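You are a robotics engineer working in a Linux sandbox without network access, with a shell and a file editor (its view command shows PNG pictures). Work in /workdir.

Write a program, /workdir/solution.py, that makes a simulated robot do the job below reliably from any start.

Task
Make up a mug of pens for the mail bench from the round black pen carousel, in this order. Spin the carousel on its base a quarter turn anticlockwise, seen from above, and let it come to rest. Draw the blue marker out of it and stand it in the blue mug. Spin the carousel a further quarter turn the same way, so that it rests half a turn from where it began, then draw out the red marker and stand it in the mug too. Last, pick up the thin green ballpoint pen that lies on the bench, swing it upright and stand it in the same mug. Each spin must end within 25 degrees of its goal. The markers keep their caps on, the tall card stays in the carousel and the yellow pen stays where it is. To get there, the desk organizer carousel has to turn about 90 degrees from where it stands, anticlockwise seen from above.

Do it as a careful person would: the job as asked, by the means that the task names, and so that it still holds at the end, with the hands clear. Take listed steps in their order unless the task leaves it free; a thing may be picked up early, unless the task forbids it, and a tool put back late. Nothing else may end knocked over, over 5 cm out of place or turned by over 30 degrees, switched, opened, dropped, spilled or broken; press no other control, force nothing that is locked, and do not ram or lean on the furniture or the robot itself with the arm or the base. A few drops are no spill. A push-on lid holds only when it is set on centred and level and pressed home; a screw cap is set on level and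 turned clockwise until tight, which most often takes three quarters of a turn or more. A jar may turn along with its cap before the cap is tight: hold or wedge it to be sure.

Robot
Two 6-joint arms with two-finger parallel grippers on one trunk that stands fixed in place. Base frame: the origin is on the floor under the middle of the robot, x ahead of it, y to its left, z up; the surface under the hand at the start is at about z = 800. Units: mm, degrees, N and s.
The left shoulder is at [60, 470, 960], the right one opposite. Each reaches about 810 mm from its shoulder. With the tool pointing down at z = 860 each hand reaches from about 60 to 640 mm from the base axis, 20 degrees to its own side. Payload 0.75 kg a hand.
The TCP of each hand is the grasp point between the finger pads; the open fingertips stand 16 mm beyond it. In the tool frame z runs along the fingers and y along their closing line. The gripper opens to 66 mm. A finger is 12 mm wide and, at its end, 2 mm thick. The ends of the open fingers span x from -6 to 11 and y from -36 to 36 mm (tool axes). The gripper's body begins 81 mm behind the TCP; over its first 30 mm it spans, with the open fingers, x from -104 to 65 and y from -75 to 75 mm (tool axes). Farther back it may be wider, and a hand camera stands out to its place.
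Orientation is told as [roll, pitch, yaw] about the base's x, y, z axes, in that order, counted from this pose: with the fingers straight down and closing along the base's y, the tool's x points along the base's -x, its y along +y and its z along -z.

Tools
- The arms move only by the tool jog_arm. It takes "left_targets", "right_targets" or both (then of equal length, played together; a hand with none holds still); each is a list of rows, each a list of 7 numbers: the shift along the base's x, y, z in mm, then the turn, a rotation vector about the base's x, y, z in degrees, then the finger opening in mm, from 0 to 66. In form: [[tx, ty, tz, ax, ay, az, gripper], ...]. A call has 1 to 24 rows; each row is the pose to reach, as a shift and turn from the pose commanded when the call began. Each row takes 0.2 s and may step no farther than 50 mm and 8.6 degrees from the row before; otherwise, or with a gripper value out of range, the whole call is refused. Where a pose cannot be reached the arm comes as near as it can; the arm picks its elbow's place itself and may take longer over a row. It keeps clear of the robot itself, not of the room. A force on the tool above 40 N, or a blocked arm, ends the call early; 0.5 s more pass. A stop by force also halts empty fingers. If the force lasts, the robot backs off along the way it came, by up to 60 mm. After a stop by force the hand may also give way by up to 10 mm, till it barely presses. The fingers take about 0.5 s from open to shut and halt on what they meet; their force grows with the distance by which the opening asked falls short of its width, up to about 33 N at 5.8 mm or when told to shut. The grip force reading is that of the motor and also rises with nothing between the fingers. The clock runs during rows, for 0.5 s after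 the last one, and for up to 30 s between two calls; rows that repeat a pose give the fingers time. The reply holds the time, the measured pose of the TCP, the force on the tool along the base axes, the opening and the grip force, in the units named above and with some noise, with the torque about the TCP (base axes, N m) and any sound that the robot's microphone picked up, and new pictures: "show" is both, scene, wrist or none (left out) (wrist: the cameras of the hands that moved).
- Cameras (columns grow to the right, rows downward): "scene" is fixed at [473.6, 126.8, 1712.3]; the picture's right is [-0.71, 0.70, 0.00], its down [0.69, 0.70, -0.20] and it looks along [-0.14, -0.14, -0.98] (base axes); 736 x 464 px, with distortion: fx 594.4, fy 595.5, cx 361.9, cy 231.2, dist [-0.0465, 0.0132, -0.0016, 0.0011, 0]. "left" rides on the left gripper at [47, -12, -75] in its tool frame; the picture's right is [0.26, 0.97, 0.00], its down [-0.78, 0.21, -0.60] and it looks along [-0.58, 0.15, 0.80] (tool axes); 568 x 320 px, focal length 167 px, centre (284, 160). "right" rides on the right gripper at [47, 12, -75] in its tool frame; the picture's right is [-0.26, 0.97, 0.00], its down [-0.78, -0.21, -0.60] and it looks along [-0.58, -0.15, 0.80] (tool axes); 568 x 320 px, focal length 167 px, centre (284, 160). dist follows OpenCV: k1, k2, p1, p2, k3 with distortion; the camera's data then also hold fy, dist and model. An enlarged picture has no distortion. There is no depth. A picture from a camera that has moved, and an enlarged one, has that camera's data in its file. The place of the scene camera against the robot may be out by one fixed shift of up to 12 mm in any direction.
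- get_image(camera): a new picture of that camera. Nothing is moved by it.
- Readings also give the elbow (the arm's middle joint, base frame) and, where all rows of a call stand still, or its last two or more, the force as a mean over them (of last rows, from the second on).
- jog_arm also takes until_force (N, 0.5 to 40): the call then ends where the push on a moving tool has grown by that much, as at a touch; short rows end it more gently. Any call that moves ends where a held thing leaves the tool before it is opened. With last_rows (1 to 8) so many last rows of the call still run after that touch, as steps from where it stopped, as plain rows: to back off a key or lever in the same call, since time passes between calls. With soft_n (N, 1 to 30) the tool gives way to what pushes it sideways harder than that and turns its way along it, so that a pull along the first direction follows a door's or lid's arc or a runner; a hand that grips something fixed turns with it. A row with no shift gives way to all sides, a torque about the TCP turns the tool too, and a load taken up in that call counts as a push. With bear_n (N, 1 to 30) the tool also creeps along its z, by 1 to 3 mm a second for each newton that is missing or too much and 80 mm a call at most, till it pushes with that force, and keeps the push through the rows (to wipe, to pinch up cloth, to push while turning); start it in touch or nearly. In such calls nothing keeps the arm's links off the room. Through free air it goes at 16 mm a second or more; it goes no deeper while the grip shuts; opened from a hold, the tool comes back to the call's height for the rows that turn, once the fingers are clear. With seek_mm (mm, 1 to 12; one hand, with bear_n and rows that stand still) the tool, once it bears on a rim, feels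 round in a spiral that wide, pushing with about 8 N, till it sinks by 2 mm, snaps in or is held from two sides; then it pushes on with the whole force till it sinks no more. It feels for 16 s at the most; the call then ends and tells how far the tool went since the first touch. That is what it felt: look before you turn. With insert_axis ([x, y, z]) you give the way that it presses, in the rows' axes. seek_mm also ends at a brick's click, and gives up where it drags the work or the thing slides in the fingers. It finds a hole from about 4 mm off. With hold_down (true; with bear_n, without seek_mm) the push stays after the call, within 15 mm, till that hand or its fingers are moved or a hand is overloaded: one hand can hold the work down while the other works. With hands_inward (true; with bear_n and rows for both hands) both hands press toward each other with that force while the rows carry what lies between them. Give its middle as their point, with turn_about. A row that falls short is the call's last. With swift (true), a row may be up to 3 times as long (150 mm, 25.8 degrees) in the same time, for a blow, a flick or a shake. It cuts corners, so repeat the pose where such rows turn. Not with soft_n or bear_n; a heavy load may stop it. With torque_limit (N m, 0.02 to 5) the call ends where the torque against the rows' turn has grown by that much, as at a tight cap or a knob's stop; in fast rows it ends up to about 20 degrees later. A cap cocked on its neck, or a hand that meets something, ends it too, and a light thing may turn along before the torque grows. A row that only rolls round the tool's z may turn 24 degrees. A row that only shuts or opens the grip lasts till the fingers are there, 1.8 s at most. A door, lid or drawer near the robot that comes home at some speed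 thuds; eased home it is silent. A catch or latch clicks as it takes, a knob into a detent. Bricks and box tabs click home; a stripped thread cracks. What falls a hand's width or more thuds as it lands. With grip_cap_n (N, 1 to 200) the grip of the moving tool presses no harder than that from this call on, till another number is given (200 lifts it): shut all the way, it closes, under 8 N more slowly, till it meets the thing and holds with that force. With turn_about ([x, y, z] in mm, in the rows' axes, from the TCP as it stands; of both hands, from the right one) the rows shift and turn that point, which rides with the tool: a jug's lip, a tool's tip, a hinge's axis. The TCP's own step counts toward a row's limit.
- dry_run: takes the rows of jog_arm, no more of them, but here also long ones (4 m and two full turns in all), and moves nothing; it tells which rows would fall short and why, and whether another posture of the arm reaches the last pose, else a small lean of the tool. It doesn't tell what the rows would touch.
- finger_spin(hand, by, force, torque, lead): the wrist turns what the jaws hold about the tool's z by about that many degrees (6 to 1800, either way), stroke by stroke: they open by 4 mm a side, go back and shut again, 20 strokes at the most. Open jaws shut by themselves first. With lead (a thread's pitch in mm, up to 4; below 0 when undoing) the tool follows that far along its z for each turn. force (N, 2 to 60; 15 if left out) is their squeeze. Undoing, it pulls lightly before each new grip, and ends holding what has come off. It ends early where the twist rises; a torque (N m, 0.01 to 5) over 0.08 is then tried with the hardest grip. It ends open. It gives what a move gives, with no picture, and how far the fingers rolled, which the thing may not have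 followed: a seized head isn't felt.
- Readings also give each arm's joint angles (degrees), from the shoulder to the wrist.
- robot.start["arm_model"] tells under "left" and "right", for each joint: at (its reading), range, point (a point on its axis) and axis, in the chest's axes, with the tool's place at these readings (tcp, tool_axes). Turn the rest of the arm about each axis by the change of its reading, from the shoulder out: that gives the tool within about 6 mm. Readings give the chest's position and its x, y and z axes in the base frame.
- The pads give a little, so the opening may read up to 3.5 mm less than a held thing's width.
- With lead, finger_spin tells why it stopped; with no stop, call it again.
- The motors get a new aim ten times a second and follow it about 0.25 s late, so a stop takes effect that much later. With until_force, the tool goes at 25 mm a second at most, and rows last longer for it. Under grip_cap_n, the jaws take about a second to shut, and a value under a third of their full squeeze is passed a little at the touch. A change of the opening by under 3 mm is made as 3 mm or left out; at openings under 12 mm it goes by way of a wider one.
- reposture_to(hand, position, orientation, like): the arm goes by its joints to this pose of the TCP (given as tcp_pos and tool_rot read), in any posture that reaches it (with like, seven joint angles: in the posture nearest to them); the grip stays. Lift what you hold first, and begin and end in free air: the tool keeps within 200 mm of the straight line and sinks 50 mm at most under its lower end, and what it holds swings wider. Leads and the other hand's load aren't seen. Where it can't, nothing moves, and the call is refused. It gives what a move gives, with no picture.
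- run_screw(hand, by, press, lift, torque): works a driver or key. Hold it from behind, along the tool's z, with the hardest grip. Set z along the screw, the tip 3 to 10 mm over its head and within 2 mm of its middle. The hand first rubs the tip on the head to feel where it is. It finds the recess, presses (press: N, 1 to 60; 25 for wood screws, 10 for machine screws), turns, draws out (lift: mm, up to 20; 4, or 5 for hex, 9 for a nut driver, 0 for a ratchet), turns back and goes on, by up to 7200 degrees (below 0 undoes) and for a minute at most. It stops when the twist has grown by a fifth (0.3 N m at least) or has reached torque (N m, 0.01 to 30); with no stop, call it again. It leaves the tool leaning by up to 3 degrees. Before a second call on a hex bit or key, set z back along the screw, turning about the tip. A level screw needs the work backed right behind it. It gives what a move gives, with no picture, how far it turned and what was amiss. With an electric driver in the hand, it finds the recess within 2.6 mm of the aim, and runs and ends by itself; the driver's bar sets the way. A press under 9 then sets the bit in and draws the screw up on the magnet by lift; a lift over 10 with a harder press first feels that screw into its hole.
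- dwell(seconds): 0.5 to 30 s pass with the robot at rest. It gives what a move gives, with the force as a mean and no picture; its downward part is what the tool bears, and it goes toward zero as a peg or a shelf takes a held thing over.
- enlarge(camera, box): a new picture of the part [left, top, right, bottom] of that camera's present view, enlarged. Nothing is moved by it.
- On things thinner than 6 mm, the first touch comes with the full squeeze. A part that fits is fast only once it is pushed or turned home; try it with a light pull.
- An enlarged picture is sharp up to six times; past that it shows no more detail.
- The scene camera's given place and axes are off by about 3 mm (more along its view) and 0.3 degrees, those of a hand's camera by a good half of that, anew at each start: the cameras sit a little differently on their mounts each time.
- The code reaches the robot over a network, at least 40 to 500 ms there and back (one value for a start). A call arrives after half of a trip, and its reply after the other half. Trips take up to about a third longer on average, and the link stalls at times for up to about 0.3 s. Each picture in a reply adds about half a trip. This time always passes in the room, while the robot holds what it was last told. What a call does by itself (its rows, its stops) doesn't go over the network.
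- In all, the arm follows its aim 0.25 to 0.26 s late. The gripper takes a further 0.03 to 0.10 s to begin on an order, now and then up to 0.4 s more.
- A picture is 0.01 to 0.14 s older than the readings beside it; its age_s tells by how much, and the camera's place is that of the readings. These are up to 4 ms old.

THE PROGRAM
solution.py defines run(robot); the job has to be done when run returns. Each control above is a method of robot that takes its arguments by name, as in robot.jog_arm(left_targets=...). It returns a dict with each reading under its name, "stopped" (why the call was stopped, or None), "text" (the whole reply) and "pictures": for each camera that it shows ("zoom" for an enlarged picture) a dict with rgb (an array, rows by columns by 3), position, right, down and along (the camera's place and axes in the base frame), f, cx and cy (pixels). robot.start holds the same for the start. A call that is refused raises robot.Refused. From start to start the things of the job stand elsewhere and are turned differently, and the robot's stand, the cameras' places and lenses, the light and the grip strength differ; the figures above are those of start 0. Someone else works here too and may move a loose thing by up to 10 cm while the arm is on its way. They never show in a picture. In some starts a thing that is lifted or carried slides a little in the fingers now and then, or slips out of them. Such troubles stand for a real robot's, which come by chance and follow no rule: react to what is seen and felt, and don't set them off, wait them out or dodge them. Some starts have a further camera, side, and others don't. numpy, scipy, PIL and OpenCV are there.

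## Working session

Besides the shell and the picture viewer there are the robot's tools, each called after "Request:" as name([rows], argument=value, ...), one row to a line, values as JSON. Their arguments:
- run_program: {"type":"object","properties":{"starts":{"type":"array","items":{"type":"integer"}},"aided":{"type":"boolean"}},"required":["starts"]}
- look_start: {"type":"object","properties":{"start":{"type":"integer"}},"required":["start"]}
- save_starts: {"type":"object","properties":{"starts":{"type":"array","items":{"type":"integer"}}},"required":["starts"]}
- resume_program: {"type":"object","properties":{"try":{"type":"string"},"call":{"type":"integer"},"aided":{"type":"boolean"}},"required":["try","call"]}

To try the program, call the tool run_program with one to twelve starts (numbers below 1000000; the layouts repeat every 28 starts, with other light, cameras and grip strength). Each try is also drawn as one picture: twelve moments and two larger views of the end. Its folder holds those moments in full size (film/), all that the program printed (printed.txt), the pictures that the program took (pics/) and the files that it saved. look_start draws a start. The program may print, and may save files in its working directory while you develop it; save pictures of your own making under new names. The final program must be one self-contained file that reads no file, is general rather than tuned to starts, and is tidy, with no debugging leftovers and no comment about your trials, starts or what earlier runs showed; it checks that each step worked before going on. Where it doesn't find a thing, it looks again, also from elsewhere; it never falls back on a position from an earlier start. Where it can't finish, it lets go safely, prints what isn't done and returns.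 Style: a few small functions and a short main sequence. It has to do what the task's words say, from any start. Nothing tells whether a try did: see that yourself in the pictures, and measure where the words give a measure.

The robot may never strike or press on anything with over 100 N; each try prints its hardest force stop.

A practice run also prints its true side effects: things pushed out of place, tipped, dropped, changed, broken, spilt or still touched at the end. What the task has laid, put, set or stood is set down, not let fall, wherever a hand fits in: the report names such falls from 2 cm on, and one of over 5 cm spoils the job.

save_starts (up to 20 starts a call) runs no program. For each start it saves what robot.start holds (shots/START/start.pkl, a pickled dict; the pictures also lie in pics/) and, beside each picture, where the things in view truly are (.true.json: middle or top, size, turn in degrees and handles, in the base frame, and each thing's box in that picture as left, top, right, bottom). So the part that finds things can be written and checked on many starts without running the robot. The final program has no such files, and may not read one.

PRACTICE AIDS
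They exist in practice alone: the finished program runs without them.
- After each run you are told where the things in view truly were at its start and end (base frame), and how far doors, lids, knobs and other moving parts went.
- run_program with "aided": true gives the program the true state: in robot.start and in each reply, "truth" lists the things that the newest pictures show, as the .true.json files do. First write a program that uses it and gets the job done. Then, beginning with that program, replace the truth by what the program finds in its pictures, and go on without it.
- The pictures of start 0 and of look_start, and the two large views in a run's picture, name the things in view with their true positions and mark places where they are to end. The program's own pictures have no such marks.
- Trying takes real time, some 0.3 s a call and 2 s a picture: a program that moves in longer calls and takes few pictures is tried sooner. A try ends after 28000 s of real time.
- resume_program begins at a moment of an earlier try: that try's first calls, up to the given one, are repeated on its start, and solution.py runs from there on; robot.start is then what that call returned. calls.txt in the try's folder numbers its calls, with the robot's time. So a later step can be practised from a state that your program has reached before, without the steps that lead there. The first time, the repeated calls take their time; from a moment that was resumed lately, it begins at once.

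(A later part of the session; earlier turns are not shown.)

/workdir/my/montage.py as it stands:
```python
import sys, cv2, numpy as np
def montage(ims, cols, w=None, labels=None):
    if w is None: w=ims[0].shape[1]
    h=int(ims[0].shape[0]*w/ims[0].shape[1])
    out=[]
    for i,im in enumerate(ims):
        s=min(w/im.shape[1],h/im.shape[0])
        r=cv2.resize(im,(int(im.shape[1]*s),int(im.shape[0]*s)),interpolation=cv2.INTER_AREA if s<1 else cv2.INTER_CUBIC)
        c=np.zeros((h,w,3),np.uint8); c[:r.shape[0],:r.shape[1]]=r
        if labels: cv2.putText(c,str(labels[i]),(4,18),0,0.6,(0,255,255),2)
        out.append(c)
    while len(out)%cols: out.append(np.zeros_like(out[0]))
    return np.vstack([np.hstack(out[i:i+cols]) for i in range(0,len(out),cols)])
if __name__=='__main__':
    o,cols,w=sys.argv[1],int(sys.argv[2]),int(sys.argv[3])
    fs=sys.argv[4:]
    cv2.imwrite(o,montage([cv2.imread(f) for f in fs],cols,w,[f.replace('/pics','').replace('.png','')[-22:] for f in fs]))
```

```bash
cd /workdir && cat > my/pr.sh <<'E'
#!/bin/bash
grep -v "genexpr\|^ *$\|scene carousel" /workdir/runs/$1*/printed.txt | cut -c1-${2:-200}
E
chmod +x my/pr.sh; my/pr.sh 008_start0 | sed -n '8,200p'
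```

```text
  [33] angle 90 s=3.40 true [90.0]
  [33] t=46.2 >draw_marker
  [33] t=46.2 >plan_draw
       [(array([163.1,   0. ,  76.1]), array([-90.6,  -0. , -42.3])), -70]
  [38] aim           left  blue marker s=0.44 foot [433.6  25.3 826. ] up% [  1.9   0.1 100. ] | foot err [-6.4 -4.7 -0. ] top err [-2.5 -4.4 -0. ]
  [41] aim           left  blue marker s=0.44 foot [436.9  23.9 825.5] up% [  1.3   1.2 100. ] | foot err [-3.1 -6.1 -0.5] top err [-0.4 -3.7 -0.6]
  [42] t=66.6 >grasp
       gap 16.5 tcp [438.8, 25.8, 1004.9] J [40.7, 18.7, 0.0, 98.4, 88.1, 26.8, -100.3]
  [43] t=68.6 <grasp 
        marker [439.  29. 826.] [ -1.1   0.  100. ] 
        marker [620.   0. 826.] [  0.   0. 100.] 
        mug [393. 208. 800.] [  0.   0. 100.] 
        pen [315. 113. 805.] [ 91.   0. 800.]
  [45] t=73.6 >stand_in_mug
  [46] check_grip    left  blue marker s=0.61 foot [ 446.6   16.7 1010.6] up% [-4.2  3.  99.9] | foot err [ 2.6 -3.3 -6.4] top err [ 1.1 -1.8 -6.5]
  [46] t=73.6 >plan_stand
       [(array([378.8, 212.7, 810. ]), array([29. , -0.5, 95.7])), 0]
  [50] view_of_mug   right mug         s=0.80 foot [403.  208.5 781.6] up% [ 2.8 10.  99.5] | foot err [ 10.    0.5 -18.4] top err [ 12.6  10.  -18.9]
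  [51] check_grip    left  blue marker s=0.67 foot [ 387.   211.2 1034.8] up% [26.   0.8 96.6] | foot err [ 9.3 12.2 -8.1] top err [ 3.7  2.4 -6.1]
  [55] view_of_mug   right mug         s=0.88 foot [403.1 210.  783.5] up% [ 2.3  5.7 99.8] | foot err [ 10.1   2.  -16.5] top err [ 12.3   7.4 -16.6]
  [55] stand_in_mug  right blue marker s=0.64 foot [378.4 209.1 966.2] up% [26.2  1.9 96.5] | foot err [ 4.5 11.1  8.5] top err [-7.1  5.7 12.2]
  [58] view_of_mug   right mug         s=0.88 foot [403.8 210.3 782.9] up% [ 2.1  6.2 99.8] | foot err [ 10.8   2.3 -17.1] top err [ 12.8   8.2 -17.3]
  [58] stand_in_mug  right blue marker s=0.62 foot [380.8 205.3 917.1] up% [30.3 -0.5 95.3] | foot err [2.2 5.4 5.3] top err [-8.5 -0.3  9.1]
  [62] view_of_mug   right mug         s=0.88 foot [404.  210.7 782.5] up% [ 1.7  6.  99.8] | foot err [ 11.    2.7 -17.5] top err [ 12.6   8.4 -17.7]
  [62] stand_in_mug  right blue marker s=0.62 foot [384.2 210.1 919.8] up% [29.1 -0.1 95.7] | foot err [0.5 4.1 6.8] top err [-7.9 -0.8  9.6]
  [71] t=111.9 >let_go 
        marker [367.7 205.  809.4] [40.1  3.4 91.6] 
        marker [620.   0. 826.] [  0.   0. 100.] 
        mug [393. 208. 800.] [  0.   0. 100.] 
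        pen [315. 113. 805.] [ 91.   0. 800.]
  [73] t=116.2 <let_go 
        marker [367.4 205.9 810.9] [51.9  5.8 85.3] 
        marker [620.   0. 826.] [  0.   0. 100.] 
        mug [393. 208. 800.] [  0.   0. 100.] 
        pen [315. 113. 805.] [ 91.   0. 800.]
  [75] t=121.8 >look_into_mug
  [77] view_of_mug   right mug         s=0.80 foot [405.9 210.6 781.2] up% [ 1.4  6.4 99.8] | foot err [ 12.9   2.6 -18.8] top err [ 14.2   8.7 -19. ]
  [77] look_into_mug right blue marker s=0.76 foot [386.9 229.6 807. ] up% [40.  -7.  91.4] | foot err [19.5 23.7 -3.9] top err [-4.1 -1.9  8.2]
  [79] t=128.5 <transfer 
        marker [367.4 205.9 810.9] [51.9  5.8 85.3] 
        mug [393. 208. 800.] [  0.   0. 100.] 
        pen [315. 113. 805.] [ 91.   0. 800.]
  [79] t=128.5 >spin
  [82] angle 93 s=2.55 true [90.0]
  [82] t=128.5 >push_round
  [100] angle 176 s=2.28 true [176.5]
  [100] t=163.5 >transfer
  [102] find          scene mug         s=0.32 foot [390. 209. 800.] up% [  0.   0. 100.] | foot err [-3.  1.  0.] top err [-3.  1.  0.]
  [105] angle 176 s=2.25 true [176.5]
  [105] t=163.5 >draw_marker
  [105] t=163.5 >plan_draw
       [(array([173.1,   0. ,  80.7]), array([-90.6,  -0. , -42.3])), -65]
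  [110] aim           left  red marker  s=0.31 foot [504.  46. 825.] up% [-0.8  5.7 99.8] | foot err [ -2. -16.  -1.] top err [-3.7 -4.5 -1.4]
  [113] aim           left  red marker  s=0.27 foot [513.2  37.1 827.6] up% [-2.4  7.8 99.7] | foot err [  7.2 -24.9   1.6] top err [ 2.4 -9.3  1. ]
  [114] t=184.3 >grasp
       gap 14.0 tcp [508.6, 51.6, 1019.5] J [33.8, 23.1, 0.0, 91.2, 91.2, 29.5, -103.1]
  [115] t=186.4 <grasp 
        marker [504.  61. 826.] [  0.   0. 100.] 
        marker [367.4 205.9 810.9] [51.9  5.8 85.3] 
        mug [393. 208. 800.] [  0.   0. 100.] 
        pen [315. 113. 805.] [ 91.   0. 800.]
  [118] t=192.8 >stand_in_mug
  [119] check_grip    left  red marker  s=0.56 foot [ 506.1   52.3 1032.6] up% [ -0.1   2.1 100. ] | foot err [-1.9  0.3 -7.5] top err [ 2.6 -2.4 -7.3]
  [119] t=192.8 >plan_stand
       [(array([375.6, 206.7, 810. ]), array([ 21.7, -14.4,  96.6])), -18]
  [123] view_of_mug   right mug         s=0.76 foot [404.2 209.3 782.3] up% [ 1.4  6.9 99.8] | foot err [ 11.2   1.3 -17.7] top err [ 12.6   7.8 -17.9]
  [124] check_grip    left  red marker  s=0.63 foot [ 395.2  210.5 1027.2] up% [ 13.9 -15.3  97.8] | foot err [17.2  7.5 -8.5] top err [ 3.9  4.2 -6.6]
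  [129] view_of_mug   right mug         s=0.83 foot [407.1 213.  780.1] up% [ 1.6  6.5 99.8] | foot err [ 14.1   5.  -19.9] top err [ 15.6  11.2 -20.1]
  [129] stand_in_mug  right red marker  s=0.78 foot [391.2 233.8 968.4] up% [ 19.9 -20.1  95.9] | foot err [23.4 35.6  8.3] top err [ 8.1 18.5  9.3]
  [134] view_of_mug   right mug         s=0.82 foot [405.  210.7 782.5] up% [ 1.4  5.6 99.8] | foot err [ 12.    2.7 -17.5] top err [ 13.3   7.9 -17.6]
  [134] stand_in_mug  right red marker  s=0.74 foot [381.1 205.8 909.1] up% [ 22.5 -14.   96.4] | foot err [25.6 34.7 -3.4] top err [ 8.2 18.3 -0.2]
  [138] view_of_mug   right mug         s=0.83 foot [405.1 210.7 782.1] up% [ 2.   6.7 99.8] | foot err [ 12.1   2.7 -17.9] top err [ 14.    9.  -18.1]
  [138] stand_in_mug  right red marker  s=0.75 foot [383.4 207.7 921.7] up% [ 21.8 -14.7  96.5] | foot err [24.6 33.6 -1.5] top err [ 8.5 18.   1.1]
  [145] t=231.8 >let_go 
        marker [343.9 171.  808.8] [31.9 -6.8 94.5] 
        marker [367.4 205.9 810.9] [51.9  5.8 85.3] 
        mug [393. 208. 800.] [  0.   0. 100.] 
        pen [315. 113. 805.] [ 91.   0. 800.]
  [147] t=236.5 <let_go 
        marker [367.4 205.9 810.9] [51.9  5.8 85.3] 
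        marker [355.4 148.8 809. ] [96.2 27.5  0. ] 
        mug [393. 208. 800.] [  0.   0. 100.] 
        pen [315. 113. 805.] [ 91.   0. 800.]
  [149] t=242.2 >look_into_mug
  [151] view_of_mug   right mug         s=0.78 foot [405.3 209.3 782.4] up% [ 0.4  6.9 99.8] | foot err [ 12.3   1.3 -17.6] top err [ 12.7   7.9 -17.8]
  [151] look_into_mug right blue marker s=0.74 foot [384.1 227.6 807. ] up% [42.4 -6.  90.4] | foot err [16.8 21.7 -3.9] top err [-2.1 -1.8  6.2]
  [151] look_into_mug right red marker  s=0.01 foot [390.8 209.7 807. ] up% [-3.6 -2.  99.9] | foot err [23.5  3.8 -3.9] top err [-87.4 -11.6  25.3]
  [156] find          scene mug         s=0.29 foot [390.1 209.1 800. ] up% [  0.   0. 100.] | foot err [-2.9  1.1  0. ] top err [-2.9  1.1  0. ]
  [158] find          scene red marker  s=0.45 foot [354.3 148.6 808.5] up% [96.3 27.1  0. ] | foot err [-13.1 -57.3  -2.4] top err [  75.7  -14.7 -173. ]
  [158] t=250.3 >pick_pen
  [158] t=250.3 >plan_pick
       [(array([354.3, 148.6, 808.5]), array([96.3, 27.1,  0. ])), (array([171.4,   0. ,  38.8]), array([-98.5,  -0. , -17.4]))]
  [163] aim           left  red marker  s=0.44 foot [353.  155.6 808.3] up% [96.7 25.3 -0.6] | foot err [-2.4  6.7 -0.7] top err [-1.2  2.5 -1.9]
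  [165] aim           left  red marker  s=0.40 foot [354.6 154.8 809.3] up% [96.7 25.4 -1.1] | foot err [-0.8  6.   0.3] top err [ 0.3  1.9 -1.9]
  [168] jog left f=9 stopped=None ["left joints allow a turn about the tool's z of: [210.0, -130.0]"]
  [168] t=272.4 >grasp
       gap 16.5 tcp [524.2, 200.1, 817.6] J [27.6, 52.5, 0.0, 53.3, 7.0, 82.0, 40.9]
  [169] t=274.4 <grasp 
        marker [355.1 149.8 809. ] [96.4 26.4  0. ] 
        marker [367.4 205.9 810.9] [51.9  5.8 85.3] 
        mug [393. 208. 800.] [  0.   0. 100.] 
        pen [315. 113. 805.] [ 91.   0. 800.]
  [171] t=278.9 >stand_in_mug
  [172] check_grip    left  red marker  s=0.61 foot [364.7 153.5 960.6] up% [96.4 26.2 -5.6] | foot err [-7.7  0.6  8.6] top err [-7.3 -1.9 -0.3]
  [172] t=278.9 >plan_stand
       [(array([376.6, 203.9, 810. ]), array([27.2, -9.7, 95.7])), 0]
  [176] view_of_mug   right mug         s=0.76 foot [404.9 211.4 780.6] up% [ 2.3  7.8 99.7] | foot err [ 11.9   2.4 -19.4] top err [ 14.2   9.8 -19.7]
  [177] check_grip    left  red marker  s=0.63 foot [ 381.9  205.6 1031.8] up% [28.1 -9.7 95.5] | foot err [-0.8  9.5 -2.8] top err [ 9.2  6.3 -5.8]
  [181] view_of_mug   right mug         s=0.83 foot [406.5 214.1 779.7] up% [ 2.6  7.2 99.7] | foot err [ 13.5   5.1 -20.3] top err [ 16.   11.9 -20.6]
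  [181] stand_in_mug  right red marker  s=0.66 foot [376.6 193.4 962.5] up% [21.5 -8.6 97.3] | foot err [-3.1 -3.7 11.6] top err [-8.4 -4.7 12.8]
  [184] view_of_mug   right mug         s=0.84 foot [406.1 213.6 779.2] up% [ 3.9  8.  99.6] | foot err [ 13.1   4.6 -20.8] top err [ 16.7  12.2 -21.2]
  [184] stand_in_mug  right red marker  s=0.65 foot [377.7 201.6 917.2] up% [27.3 -9.2 95.8] | foot err [-8.1 -8.5 10.8] top err [-13.   -8.6  12.2]
  [188] view_of_mug   right mug         s=0.84 foot [405.9 213.2 779.9] up% [ 3.5  7.6 99.6] | foot err [ 12.9   4.2 -20.1] top err [ 16.2  11.4 -20.5]
  [188] stand_in_mug  right red marker  s=0.67 foot [384.6 208.6 918.2] up% [ 27.1 -10.5  95.7] | foot err [-7.2 -7.4 10.7] top err [-12.4  -7.9  12.2]
  [195] t=315.8 >let_go 
        marker [367.8 212.1 809.4] [ 38.9 -10.3  91.5] 
        marker [392.7 183.8 810.1] [31.  24.1 91.9] 
        mug [393. 209. 800.] [  0.   0. 100.] 
        pen [315. 113. 805.] [ 91.   0. 800.]
  [197] t=320.0 <let_go 
        marker [367.4 215.6 811.6] [ 33.6 -33.6  88. ] 
        marker [388.9 183.8 810.7] [26.3 42.2 86.8] 
        mug [393. 209. 800.] [  0.   0. 100.] 
        pen [315. 113. 805.] [ 91.   0. 800.]
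  [199] t=325.9 >look_into_mug
  [201] view_of_mug   right mug         s=0.85 foot [406.2 212.1 778.9] up% [ 4.3  9.1 99.5] | foot err [ 13.2   3.1 -21.1] top err [ 17.2  11.8 -21.6]
  [201] look_into_mug right blue marker s=0.74 foot [402.5 204.9 807. ] up% [13.8 29.4 94.6] | foot err [13.6 21.1 -3.7] top err [-11.3  -4.6  12. ]
  [201] look_into_mug right red marker  s=0.71 foot [374.5 222.9 807. ] up% [ 37.2 -28.   88.5] | foot err [ 7.1  7.3 -4.6] top err [14.2 18.5 -3.5]
  [203] t=333.1 <transfer 
        marker [388.9 183.8 810.7] [26.3 42.2 86.8] 
        marker [367.4 215.6 811.6] [ 33.6 -33.6  88. ] 
        mug [393. 209. 800.] [  0.   0. 100.] 
        pen [315. 113. 805.] [ 91.   0. 800.]
  [203] t=333.1 >transfer
  [205] find          scene mug         s=0.28 foot [390.8 209.9 800. ] up% [  0.   0. 100.] | foot err [-2.2  0.9  0. ] top err [-2.2  0.9  0. ]
  [207] find          scene green pen   s=0.55 foot [312.5 181.5 805. ] up% [   1.1 -100.     0. ] | mid err [-1.8 -1.5  0. ] true yaw,tilt,z [ 91.   0. 800.] az -89
  [207] t=333.1 >pick_pen
  [207] t=333.1 >plan_pick
       [(array([312.5, 181.5, 805. ]), array([   1.1, -100. ,    0. ])), (array([107.8,   0. ,  49.8]), array([-94.6,  -0. , -32.6]))]
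  [212] aim           left  green pen   s=0.86 foot [320.  193.2 767.4] up% [ -1.1 -98.7  15.8] | mid err [  4.2  11.1 -26.5] true yaw,tilt,z [ 91.   0. 800.] az -91
  [217] aim           left  green pen   s=0.80 foot [320.2 187.5 782.7] up% [ -0.9 -99.5  10.4] | mid err [  4.6   4.9 -15. ] true yaw,tilt,z [ 91.   0. 800.] az -91
  [221] jog left f=35 stopped=None ["left joints allow a turn about the tool's z of: [140.0, -200.0]"]
  [222] jog left f=25 stopped=None ["left joints allow a turn about the tool's z of: [140.0, -200.0]"]
  [222] t=362.7 >grasp
       gap 8.4 tcp [313.5, 67.5, 817.7] J [60.3, 42.8, 0.0, 72.4, -6.2, 77.5, -28.5]
  [223] t=364.8 <grasp 
        marker [367.4 215.6 811.6] [ 33.6 -33.6  88. ] 
        marker [388.9 183.8 810.7] [26.3 42.2 86.8] 
        mug [393. 209. 800.] [  0.   0. 100.] 
        pen [309. 112. 805.] [ 90.   0. 800.]
  [225] t=369.9 >stand_in_mug
  [226] check_grip    left  green pen   s=0.79 foot [320.9 162.3 974.2] up% [ -3.9 -94.7  31.9] | mid err [  4.1   9.  -19.4] true yaw,tilt,z [  90.    1. 1010.] az -92
  [226] t=369.9 >plan_stand
       [(array([377.5, 196.8, 810. ]), array([ 2.7, -6.1, 99.8])), 0]
  [229] view_of_mug   right mug         s=0.79 foot [405.  211.6 779.8] up% [ 3.5  8.8 99.6] | foot err [ 12.    2.6 -20.2] top err [ 15.3  11.  -20.6]
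  [230] check_grip    left  green pen   s=0.77 foot [ 369.   203.  1030.5] up% [10.2 -7.  99.2] | mid err [ 18.2  11.1 -14.1] true yaw,tilt,z [ 180.   71. 1046.] az -34
  [234] view_of_mug   right mug         s=0.87 foot [406.1 213.  778.9] up% [ 4.1  8.9 99.5] | foot err [ 13.1   4.  -21.1] top err [ 17.   12.5 -21.6]
  [234] stand_in_mug  right green pen   s=0.76 foot [370.6 240.7 950.9] up% [ 10.9 -22.5  96.8] | mid err [ 13.2  37.9 -11.3] true yaw,tilt,z [-180.   74.  961.] az -64
  [236] view_of_mug   right mug         s=0.85 foot [405.7 212.6 779.5] up% [ 4.2  8.5 99.5] | foot err [ 12.7   3.6 -20.5] top err [ 16.6  11.7 -21. ]
  [236] stand_in_mug  right green pen   s=0.82 foot [407.2 219.1 918.4] up% [ -7.9 -15.8  98.4] | mid err [ 28.6  45.1 -16.7] true yaw,tilt,z [-137.   79.  935.] az -117
  [241] view_of_mug   right mug         s=0.85 foot [406.5 213.  778.7] up% [ 3.7  9.6 99.5] | foot err [ 13.5   4.  -21.3] top err [ 17.   13.1 -21.8]
  [241] stand_in_mug  right green pen   s=0.74 foot [389.1 196.4 929. ] up% [ 1.5 -3.  99.9] | mid err [ 27.1  40.3 -17.1] true yaw,tilt,z [-132.   73.  949.] az -63
  [244] view_of_mug   right mug         s=0.85 foot [405.9 212.7 779.4] up% [ 3.8  8.4 99.6] | foot err [ 12.9   3.7 -20.6] top err [ 16.5  11.6 -21. ]
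  [244] stand_in_mug  right green pen   s=0.80 foot [386.5 216.  919. ] up% [ -0.6 -12.3  99.2] | mid err [ 28.   48.4 -17.5] true yaw,tilt,z [-137.   72.  938.] az -93
  [248] t=405.8 >let_go 
        marker [367.4 215.6 811.6] [ 33.6 -33.6  88. ] 
        marker [389. 183. 811.] [26.1 43.2 86.3] 
        mug [393. 209. 800.] [  0.   0. 100.] 
        pen [352. 145. 896.] [-131.   71.  830.]
  [250] t=410.9 <let_go 
        marker [367.4 215.6 811.6] [ 33.6 -33.6  88. ] 
        marker [389. 183. 811.] [26.1 43.2 86.3] 
        mug [393. 209. 800.] [  0.   0. 100.] 
        pen [370. 151. 863.] [-133.   65.  800.]
  [252] t=417.4 >look_into_mug
  [254] view_of_mug   right mug         s=0.71 foot [404.6 210.1 782.7] up% [ 3.   6.6 99.7] | foot err [ 11.6   1.1 -17.3] top err [ 14.4   7.4 -17.5]
  [254] look_into_mug right blue marker s=0.74 foot [400.3 202.2 807. ] up% [16.5 33.9 92.6] | foot err [11.3 19.2 -4. ] top err [-8.   0.7  8.5]
  [254] look_into_mug right red marker  s=0.67 foot [374.5 222.3 807. ] up% [ 35.1 -29.   89. ] | foot err [ 7.   6.8 -4.6] top err [10.1 15.9 -2.5]
  [254] look_into_mug right green pen   s=0.74 foot [441.9 243.7 807. ] up% [-35.2 -46.6  81.2] | mid err [47.3 60.1  0.8] true yaw,tilt,z [-133.   65.  800.] az -127
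  [257] t=425.6 <transfer 
        marker [389. 183. 811.] [26.1 43.2 86.3] 
        marker [367.4 215.6 811.6] [ 33.6 -33.6  88. ] 
        mug [393. 209. 800.] [  0.   0. 100.] 
        pen [370. 151. 863.] [-133.   65.  800.]
```

```bash
cd /workdir && my/pr.sh 008_start2 330 | sed -n '8,200p'
```

```text
  [29] t=42.0 >transfer
  [31] find          scene mug         s=0.46 foot [464.9 299.3 800. ] up% [  0.   0. 100.] | foot err [ 6.9 -0.7  0. ] top err [ 6.9 -0.7  0. ]
  [34] angle 109 s=3.15 true [107.9]
  [34] t=42.0 >draw_marker
  [34] t=42.0 >plan_draw
       [(array([163.1,   0. ,  76.1]), array([-90.6,  -0. , -42.3])), -30]
  [40] aim           left  blue marker s=0.44 foot [496.6   7.1 828.1] up% [-5.3 -2.5 99.8] | foot err [20.6  8.1  2.1] top err [9.9 3.  1.8]
  [43] aim           left  blue marker s=0.46 foot [501.3   2.9 828.8] up% [-7.4 -1.4 99.7] | foot err [25.3  3.9  2.8] top err [10.4  1.1  2.2]
  [44] t=57.6 >grasp
       gap 15.6 tcp [489.1, 0.9, 1008.0] J [55.1, 27.0, 0.0, 86.1, -87.1, 24.8, 94.4]
  [45] t=59.4 <grasp 
        marker [475.   0. 826.] [  1.1   0.  100. ] 
        mug [458. 300. 800.] [  0.   0. 100.] 
        pen [379. 166. 805.] [-177.    0.  800.]
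  [47] t=64.0 >stand_in_mug
  [48] check_grip    left  blue marker s=0.57 foot [ 501.    -2.2 1008.1] up% [-4.6 -0.8 99.9] | foot err [12.9  5.8 -6. ] top err [10.6 -0.4 -6. ]
  [48] t=64.0 >plan_stand
       [(array([451.7, 301.3, 810. ]), array([ 29.3, -12.7,  94.8])), 0]
  [52] view_of_mug   right mug         s=0.78 foot [480.4 287.5 778.3] up% [10.1  2.8 99.5] | foot err [ 22.4 -12.5 -21.7] top err [ 32.   -9.9 -22.2]
  [53] check_grip    left  blue marker s=0.66 foot [ 460.9  302.1 1032.2] up% [ 27.1 -12.8  95.4] | foot err [ 9.4  7.9 -4.1] top err [ 5.6  3.1 -3.6]
  [58] view_of_mug   right mug         s=0.86 foot [482.8 289.1 776.9] up% [10.9  3.2 99.3] | foot err [ 24.8 -10.9 -23.1] top err [ 35.2  -7.8 -23.8]
  [58] stand_in_mug  right blue marker s=0.69 foot [456.7 287.2 969.6] up% [ 26.7 -10.5  95.8] | foot err [ 9.1 -2.9 10.9] top err [ 0.1 -7.8 13.2]
  [61] view_of_mug   right mug         s=0.85 foot [482.5 289.3 777. ] up% [10.7  3.3 99.4] | foot err [ 24.5 -10.7 -23. ] top err [ 34.6  -7.6 -23.6]
  [61] stand_in_mug  right blue marker s=0.69 foot [457.1 299.7 916.9] up% [ 29.3 -12.5  94.8] | foot err [ 8.3 -2.3  8.5] top err [ 0.6 -9.1 10.3]
  [68] t=91.5 >let_go 
        marker [435.6 304.1 810.1] [ 37.9 -10.3  91.9] 
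        mug [458. 300. 800.] [  0.   0. 100.] 
        pen [379. 166. 805.] [-177.    0.  800.]
  [70] t=95.1 <let_go 
        marker [432.5 304.1 811.1] [ 50.6 -13.8  85.1] 
        mug [458. 300. 800.] [  0.   0. 100.] 
        pen [379. 166. 805.] [-177.    0.  800.]
  [72] t=100.1 >look_into_mug
  [74] view_of_mug   right mug         s=0.77 foot [484.5 291.4 771.9] up% [11.8  5.4 99.1] | foot err [ 26.5  -8.6 -28.1] top err [ 37.7  -3.4 -28.9]
  [74] look_into_mug right blue marker s=0.59 foot [443.5 308.7 807. ] up% [ 39.  -23.9  88.9] | foot err [11.1  4.5 -4.1] top err [-12.2 -15.7   3.5]
  [76] t=106.2 <transfer 
        marker [432.5 304.1 811.1] [ 50.6 -13.8  85.1] 
        mug [458. 300. 800.] [  0.   0. 100.] 
        pen [379. 166. 805.] [-177.    0.  800.]
  [76] t=106.2 >spin
  [79] angle 110 s=2.28 true [107.9]
  [79] t=106.2 >push_round
  [97] angle 180 s=2.23 true [176.7]
  [97] t=134.6 >transfer
  [99] find          scene mug         s=0.46 foot [465.6 299.6 800. ] up% [  0.   0. 100.] | foot err [ 7.6 -0.4  0. ] top err [ 7.6 -0.4  0. ]
  [102] angle 180 s=2.21 true [176.7]
  [102] t=134.6 >draw_marker
  [102] t=134.6 >plan_draw
       [(array([184.5,   0. ,  49.4]), array([-96.6,  -0. , -25.9])), -55]
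  [107] aim           left  red marker  s=0.26 foot [553.   41.6 828.8] up% [  0.8  -0.3 100. ] | foot err [ 120.5 -262.5   17.7] top err [  21.  -235.5   47.5]
  [110] aim           left  red marker  s=0.23 foot [560.2  38.  829.4] up% [-1.2  3.  99.9] | foot err [ 127.7 -266.2   18.3] top err [  24.1 -232.5   47.9]
  [111] t=149.6 >grasp
       gap 14.3 tcp [558.9, 44.1, 1018.9] J [34.6, 29.3, 0.0, 86.0, 118.3, 22.5, -124.5]
  [112] t=151.3 <grasp 
        marker [432.5 304.1 811.1] [ 50.6 -13.8  85.1] 
        mug [458. 300. 800.] [  0.   0. 100.] 
        pen [379. 166. 805.] [-177.    0.  800.]
  [115] t=156.9 >stand_in_mug
  [116] check_grip    left  red marker  s=0.53 foot [ 564.2   40.4 1035.1] up% [-4.5  3.6 99.8] | foot err [ 4.2 -5.5 -9.1] top err [ 2.1 -9.7 -9. ]
  [116] t=156.9 >plan_stand
       [(array([468.1, 316.9, 810. ]), array([13.8, -4.4, 98.9])), 0]
  [120] view_of_mug   right mug         s=0.73 foot [481.3 287.4 777.6] up% [ 9.7  3.7 99.5] | foot err [ 23.3 -12.6 -22.4] top err [ 32.5  -9.1 -22.9]
  [121] check_grip    left  red marker  s=0.57 foot [ 469.7  313.9 1032.2] up% [10.8 -6.2 99.2] | foot err [17.8 11.8 -3. ] top err [ 7.2  1.8 -1.9]
  [124] view_of_mug   right mug         s=0.78 foot [482.4 287.6 778. ] up% [ 9.5  3.6 99.5] | foot err [ 24.4 -12.4 -22. ] top err [ 33.4  -9.  -22.5]
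  [124] stand_in_mug  right red marker  s=0.77 foot [461.7 297.9 961.3] up% [15.1 -3.5 98.8] | foot err [14.7  1.9 10.6] top err [ 6.2 -7.4 12. ]
  [126] view_of_mug   right mug         s=0.79 foot [483.8 289.6 775.5] up% [11.3  4.9 99.2] | foot err [ 25.8 -10.4 -24.5] top err [ 36.5  -5.8 -25.2]
  [126] stand_in_mug  right red marker  s=0.76 foot [456.  301.2 920. ] up% [17.4 -1.6 98.5] | foot err [ 5.1 -5.8 10.5] top err [ 3.3 -8.9 10.8]
  [128] view_of_mug   right mug         s=0.79 foot [484.  289.8 776.1] up% [ 9.8  3.5 99.5] | foot err [ 26.  -10.2 -23.9] top err [ 35.3  -6.8 -24.4]
  [128] stand_in_mug  right red marker  s=0.74 foot [463.7 306.1 919.3] up% [15.8 -3.8 98.7] | foot err [ 3.8 -5.9 10.2] top err [ 3.3 -8.9 10.2]
  [134] t=182.5 >let_go 
        marker [453.7 325.  808.4] [17.4 -2.3 98.5] 
        marker [432.5 305.1 811.1] [ 50.6 -13.8  85.1] 
        mug [458. 300. 800.] [  0.   0. 100.] 
        pen [379. 166. 805.] [-177.    0.  800.]
  [136] t=186.3 <let_go 
        marker [434.  285.1 808.8] [47.7  5.6 87.7] 
        marker [440.6 319.1 810.2] [ 44.8 -13.8  88.4] 
        marker [432.8 304.1 810.6] [ 49.1 -16.   85.6] 
        marker [441.2 337.9 815.3] [ 44.1 -35.1  82.6] 
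        mug [458. 300. 800.] [  0.   0. 100.] 
        pen [379. 166. 805.] [-177.    0.  800.]
  [138] t=191.5 >look_into_mug
  [140] view_of_mug   right mug         s=0.78 foot [482.2 289.4 775.4] up% [10.2  3.5 99.4] | foot err [ 24.2 -10.6 -24.6] top err [ 33.9  -7.3 -25.1]
  [140] look_into_mug right blue marker s=0.76 foot [478.6 328.8 807. ] up% [ 31.6 -29.6  90.1] | foot err [37.4 -9.  -8.3] top err [12.5  2.   6.8]
  [140] look_into_mug right red marker  s=0.68 foot [480.4 346.7 807. ] up% [ 46.7 -13.6  87.4] | foot err [39.8 27.6 -3.2] top err [43.7 27.9 -5.2]
  [142] t=197.8 <transfer 
        marker [434.  285.1 808.8] [47.7  5.6 87.7] 
        marker [440.6 319.1 810.2] [ 44.8 -13.8  88.4] 
        marker [432.8 304.1 810.6] [ 49.1 -16.   85.6] 
        marker [441.2 337.9 815.3] [ 44.1 -35.1  82.6] 
        mug [458. 300. 800.] [  0.   0. 100.] 
        pen [379. 166. 805.] [-177.    0.  800.]
  [142] t=197.8 >transfer
  [144] find          scene mug         s=0.45 foot [465.1 299.4 800. ] up% [  0.   0. 100.] | foot err [ 7.1 -0.6  0. ] top err [ 7.1 -0.6  0. ]
  [146] find          scene green pen   s=0.56 foot [318.6 162.5 805. ] up% [99.9  5.   0. ] | mid err [9.5 0.  0. ] true yaw,tilt,z [-177.    0.  800.] az 3
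  [146] t=197.8 >pick_pen
  [146] t=197.8 >plan_pick
       [(array([458.4, 169.5, 805. ]), array([-99.9,  -5. ,  -0. ])), (array([103.3,   0. ,  61.4]), array([-90.6,  -0. , -42.3]))]
  [151] aim           left  green pen   s=0.81 foot [474.6 180.7 754.4] up% [-99.2  -5.4  11.7] | mid err [ 26.2  10.9 -42.4] true yaw,tilt,z [-177.    0.  800.] az -177
  [152] jog left f=3 stopped=stopped in row 6 (left hand): the force on the tool passed its limit at 57 N (the readings are from after the stop); the commanded pose is now the measured one ["left joints allow a turn about the tool's z of: [70.0, -270.0]", 'head pan, tilt: [-10.4, 42.6]', 'stops so far: 1, the hardest at 57 N', '
Moving the green pen: the left arm stopped: stopped in row 6 (left hand): the force on the tool passed its limit at 57 N (the readings are from after the stop); the commanded pose is now the measured one.
  [159] find          scene mug         s=0.45 foot [465.1 299.3 800. ] up% [  0.   0. 100.] | foot err [ 7.1 -0.7  0. ] top err [ 7.1 -0.7  0. ]
  [161] find          scene green pen   s=0.56 foot [318.4 162.5 805. ] up% [99.9  5.   0. ] | mid err [9.3 0.  0. ] true yaw,tilt,z [-177.    0.  800.] az 3
  [161] t=227.9 >pick_pen
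  [161] t=227.9 >plan_pick
       [(array([458.2, 169.5, 805. ]), array([-99.9,  -5. ,  -0. ])), (array([103.3,   0. ,  61.4]), array([-90.6,  -0. , -42.3]))]
  [166] aim           left  green pen   s=0.80 foot [467.4 180.  762.6] up% [-99.8  -5.3   4.1] | mid err [ 18.6  10.3 -39.6] true yaw,tilt,z [-177.    0.  800.] az -177
  [167] jog left f=11 stopped=stopped in row 6 (left hand): the force on the tool passed its limit at 52 N (the readings are from after the stop); the commanded pose is now the measured one ["left joints allow a turn about the tool's z of: [80.0, -260.0]", 'head pan, tilt: [-10.4, 42.6]', 'stops so far: 2, the hardest at 57 N', 
Moving the green pen: the left arm stopped: stopped in row 6 (left hand): the force on the tool passed its limit at 52 N (the readings are from after the stop); the commanded pose is now the measured one.
  [174] find          scene mug         s=0.45 foot [465.6 299.6 800. ] up% [  0.   0. 100.] | foot err [ 7.6 -0.4  0. ] top err [ 7.6 -0.4  0. ]
  [176] find          scene green pen   s=0.56 foot [318.6 160.1 805. ] up% [99.8  6.1  0. ] | mid err [ 9.5 -1.6  0. ] true yaw,tilt,z [-177.    0.  800.] az 4
  [176] t=256.7 >pick_pen
  [176] t=256.7 >plan_pick
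       [(array([458.3, 168.7, 805. ]), array([-99.8,  -6.1,  -0. ])), (array([103.3,   0. ,  61.4]), array([-90.6,  -0. , -42.3]))]
  [181] aim           left  green pen   s=0.82 foot [465.7 180.8 753.9] up% [-99.1  -5.4  12.1] | mid err [ 17.3  11.  -42.6] true yaw,tilt,z [-177.    0.  800.] az -177
  [182] jog left f=4 stopped=stopped in row 6 (left hand): the force on the tool passed its limit at 56 N (the readings are from after the stop); the commanded pose is now the measured one ["left joints allow a turn about the tool's z of: [70.0, -270.0]", 'head pan, tilt: [-10.4, 42.6]', 'stops so far: 3, the hardest at 57 N', '
Moving the green pen: the left arm stopped: stopped in row 6 (left hand): the force on the tool passed its limit at 56 N (the readings are from after the stop); the commanded pose is now the measured one.
Traceback (most recent call last):
  File "solution.py", line 832, in run
    try: _run(_Robot(robot))
         ~~~~^^^^^^^^^^^^^^^
  File "solution.py", line 762, in run
    transfer(job, GREEN)
    ~~~~~~~~^^^^^^^^^^^^
  File "solution.py", line 820, in g
    r = f(*a, **k)
  File "solution.py", line 749, in transfer
    raise GiveUp(f"the {shape.name} is not in the mug")
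<run_path>.GiveUp: the green pen is not in the mug
```

```bash
cd /workdir && head -24 runs/008_start2/printed.txt | cut -c1-200; python3 my/ov.py 008_start0 3 55 129 138 188 201 207 212 217 226 234 244 254
```

```text
  [1] jog left f=31 stopped=None ['left hand out of reach, approached as far as the arm can: row 8 (row 8: joint 5 at its end (1 is at the shoulder); short by 10.0 mm and 0.0 degrees)', "left joints a
  [5] <genexpr>     scene carousel    s=0.56 foot [604.2 -34.2 800. ] up% [  0.   0. 100.] 
  [6] find          scene carousel    s=0.53 foot [604.9 -31.4 800. ] up% [  0.   0. 100.] 
  [7] angle 0 s=3.18 true [0.0]
  [7] t=8.8 >spin
  [8] <genexpr>     scene carousel    s=0.57 foot [603.4 -34.1 800. ] up% [  0.   0. 100.] 
  [9] find          scene carousel    s=0.54 foot [604.9 -31.4 800. ] up% [  0.   0. 100.] 
  [10] angle 0 s=3.19 true [0.0]
  [10] t=8.8 >push_round
  [15] jog right f=31 stopped=None ["right joints allow a turn about the tool's z of: [90.0, -250.0]", 'head pan, tilt: [-10.4, 42.6]']
  [27] <genexpr>     scene carousel    s=0.61 foot [604.4 -35.7 800. ] up% [  0.   0. 100.] 
  [28] find          scene carousel    s=0.54 foot [605.  -31.7 800. ] up% [  0.   0. 100.] 
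  [29] angle 109 s=3.21 true [107.9]
  [29] t=42.0 >transfer
  [30] <genexpr>     scene mug         s=0.60 foot [466.3 300.7 800. ] up% [  0.   0. 100.] | foot err [8.3 0.7 0. ] top err [8.3 0.7 0. ]
  [31] find          scene mug         s=0.46 foot [464.9 299.3 800. ] up% [  0.   0. 100.] | foot err [ 6.9 -0.7  0. ] top err [ 6.9 -0.7  0. ]
  [32] <genexpr>     scene carousel    s=0.60 foot [604.6 -34.9 800. ] up% [  0.   0. 100.] 
  [33] find          scene carousel    s=0.54 foot [605.  -31.3 800. ] up% [  0.   0. 100.] 
  [34] angle 109 s=3.15 true [107.9]
  [34] t=42.0 >draw_marker
  [34] t=42.0 >plan_draw
       [(array([163.1,   0. ,  76.1]), array([-90.6,  -0. , -42.3])), -30]
  [40] aim           left  blue marker s=0.44 foot [496.6   7.1 828.1] up% [-5.3 -2.5 99.8] | foot err [20.6  8.1  2.1] top err [9.9 3.  1.8]
  [43] aim           left  blue marker s=0.46 foot [501.3   2.9 828.8] up% [-7.4 -1.4 99.7] | foot err [25.3  3.9  2.8] top err [10.4  1.1  2.2]
```

View /tmp/ov.png

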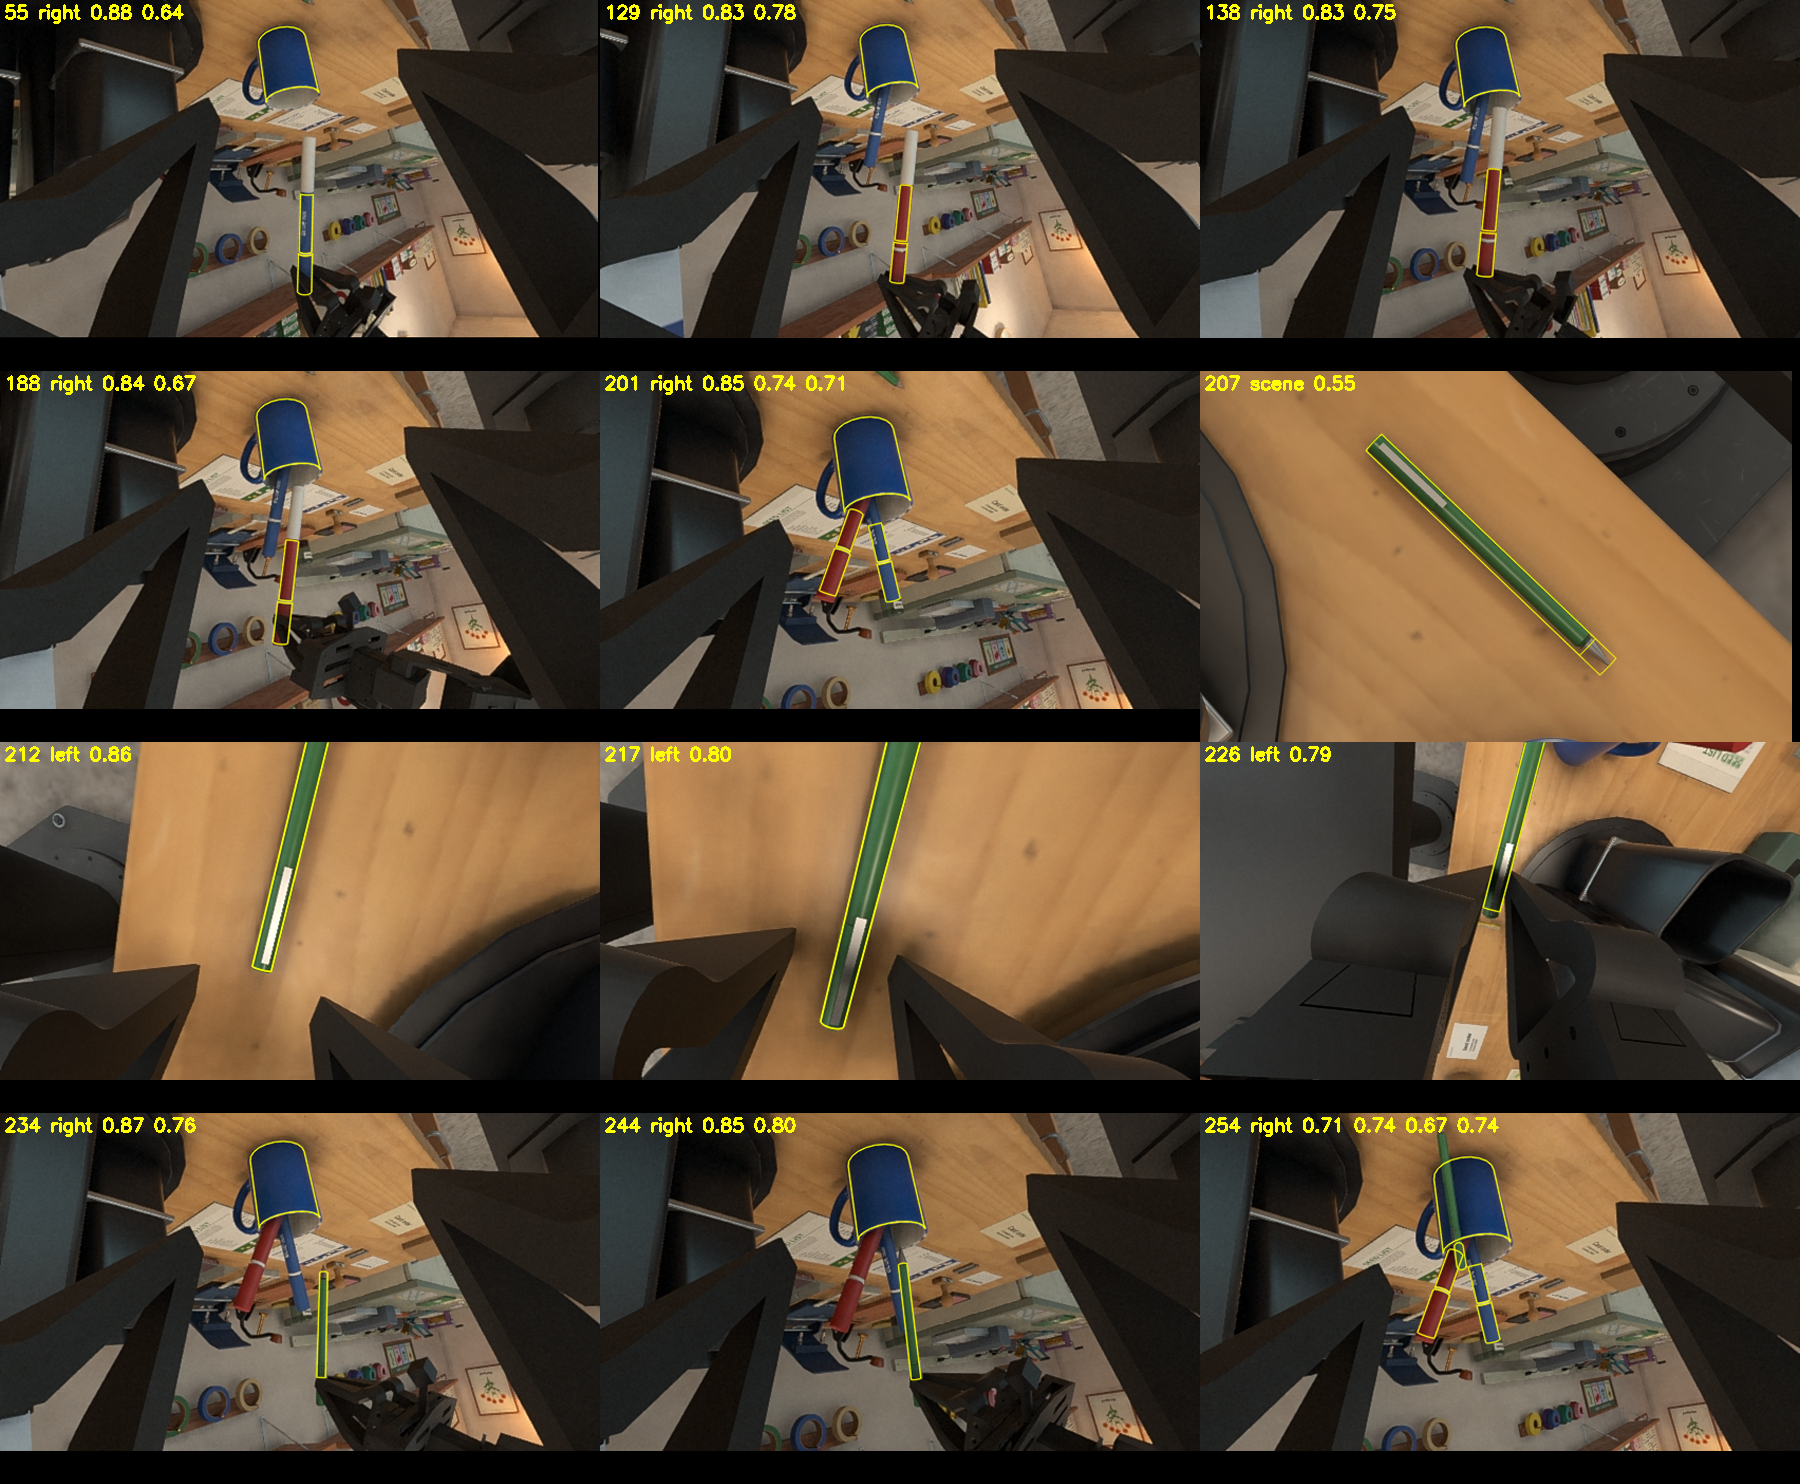

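```bash
cd /workdir && python3 my/ov.py 008_start2 3 5 6 7 28 31 40 58 107 128 140 146 151
```

```text
(no output)
```

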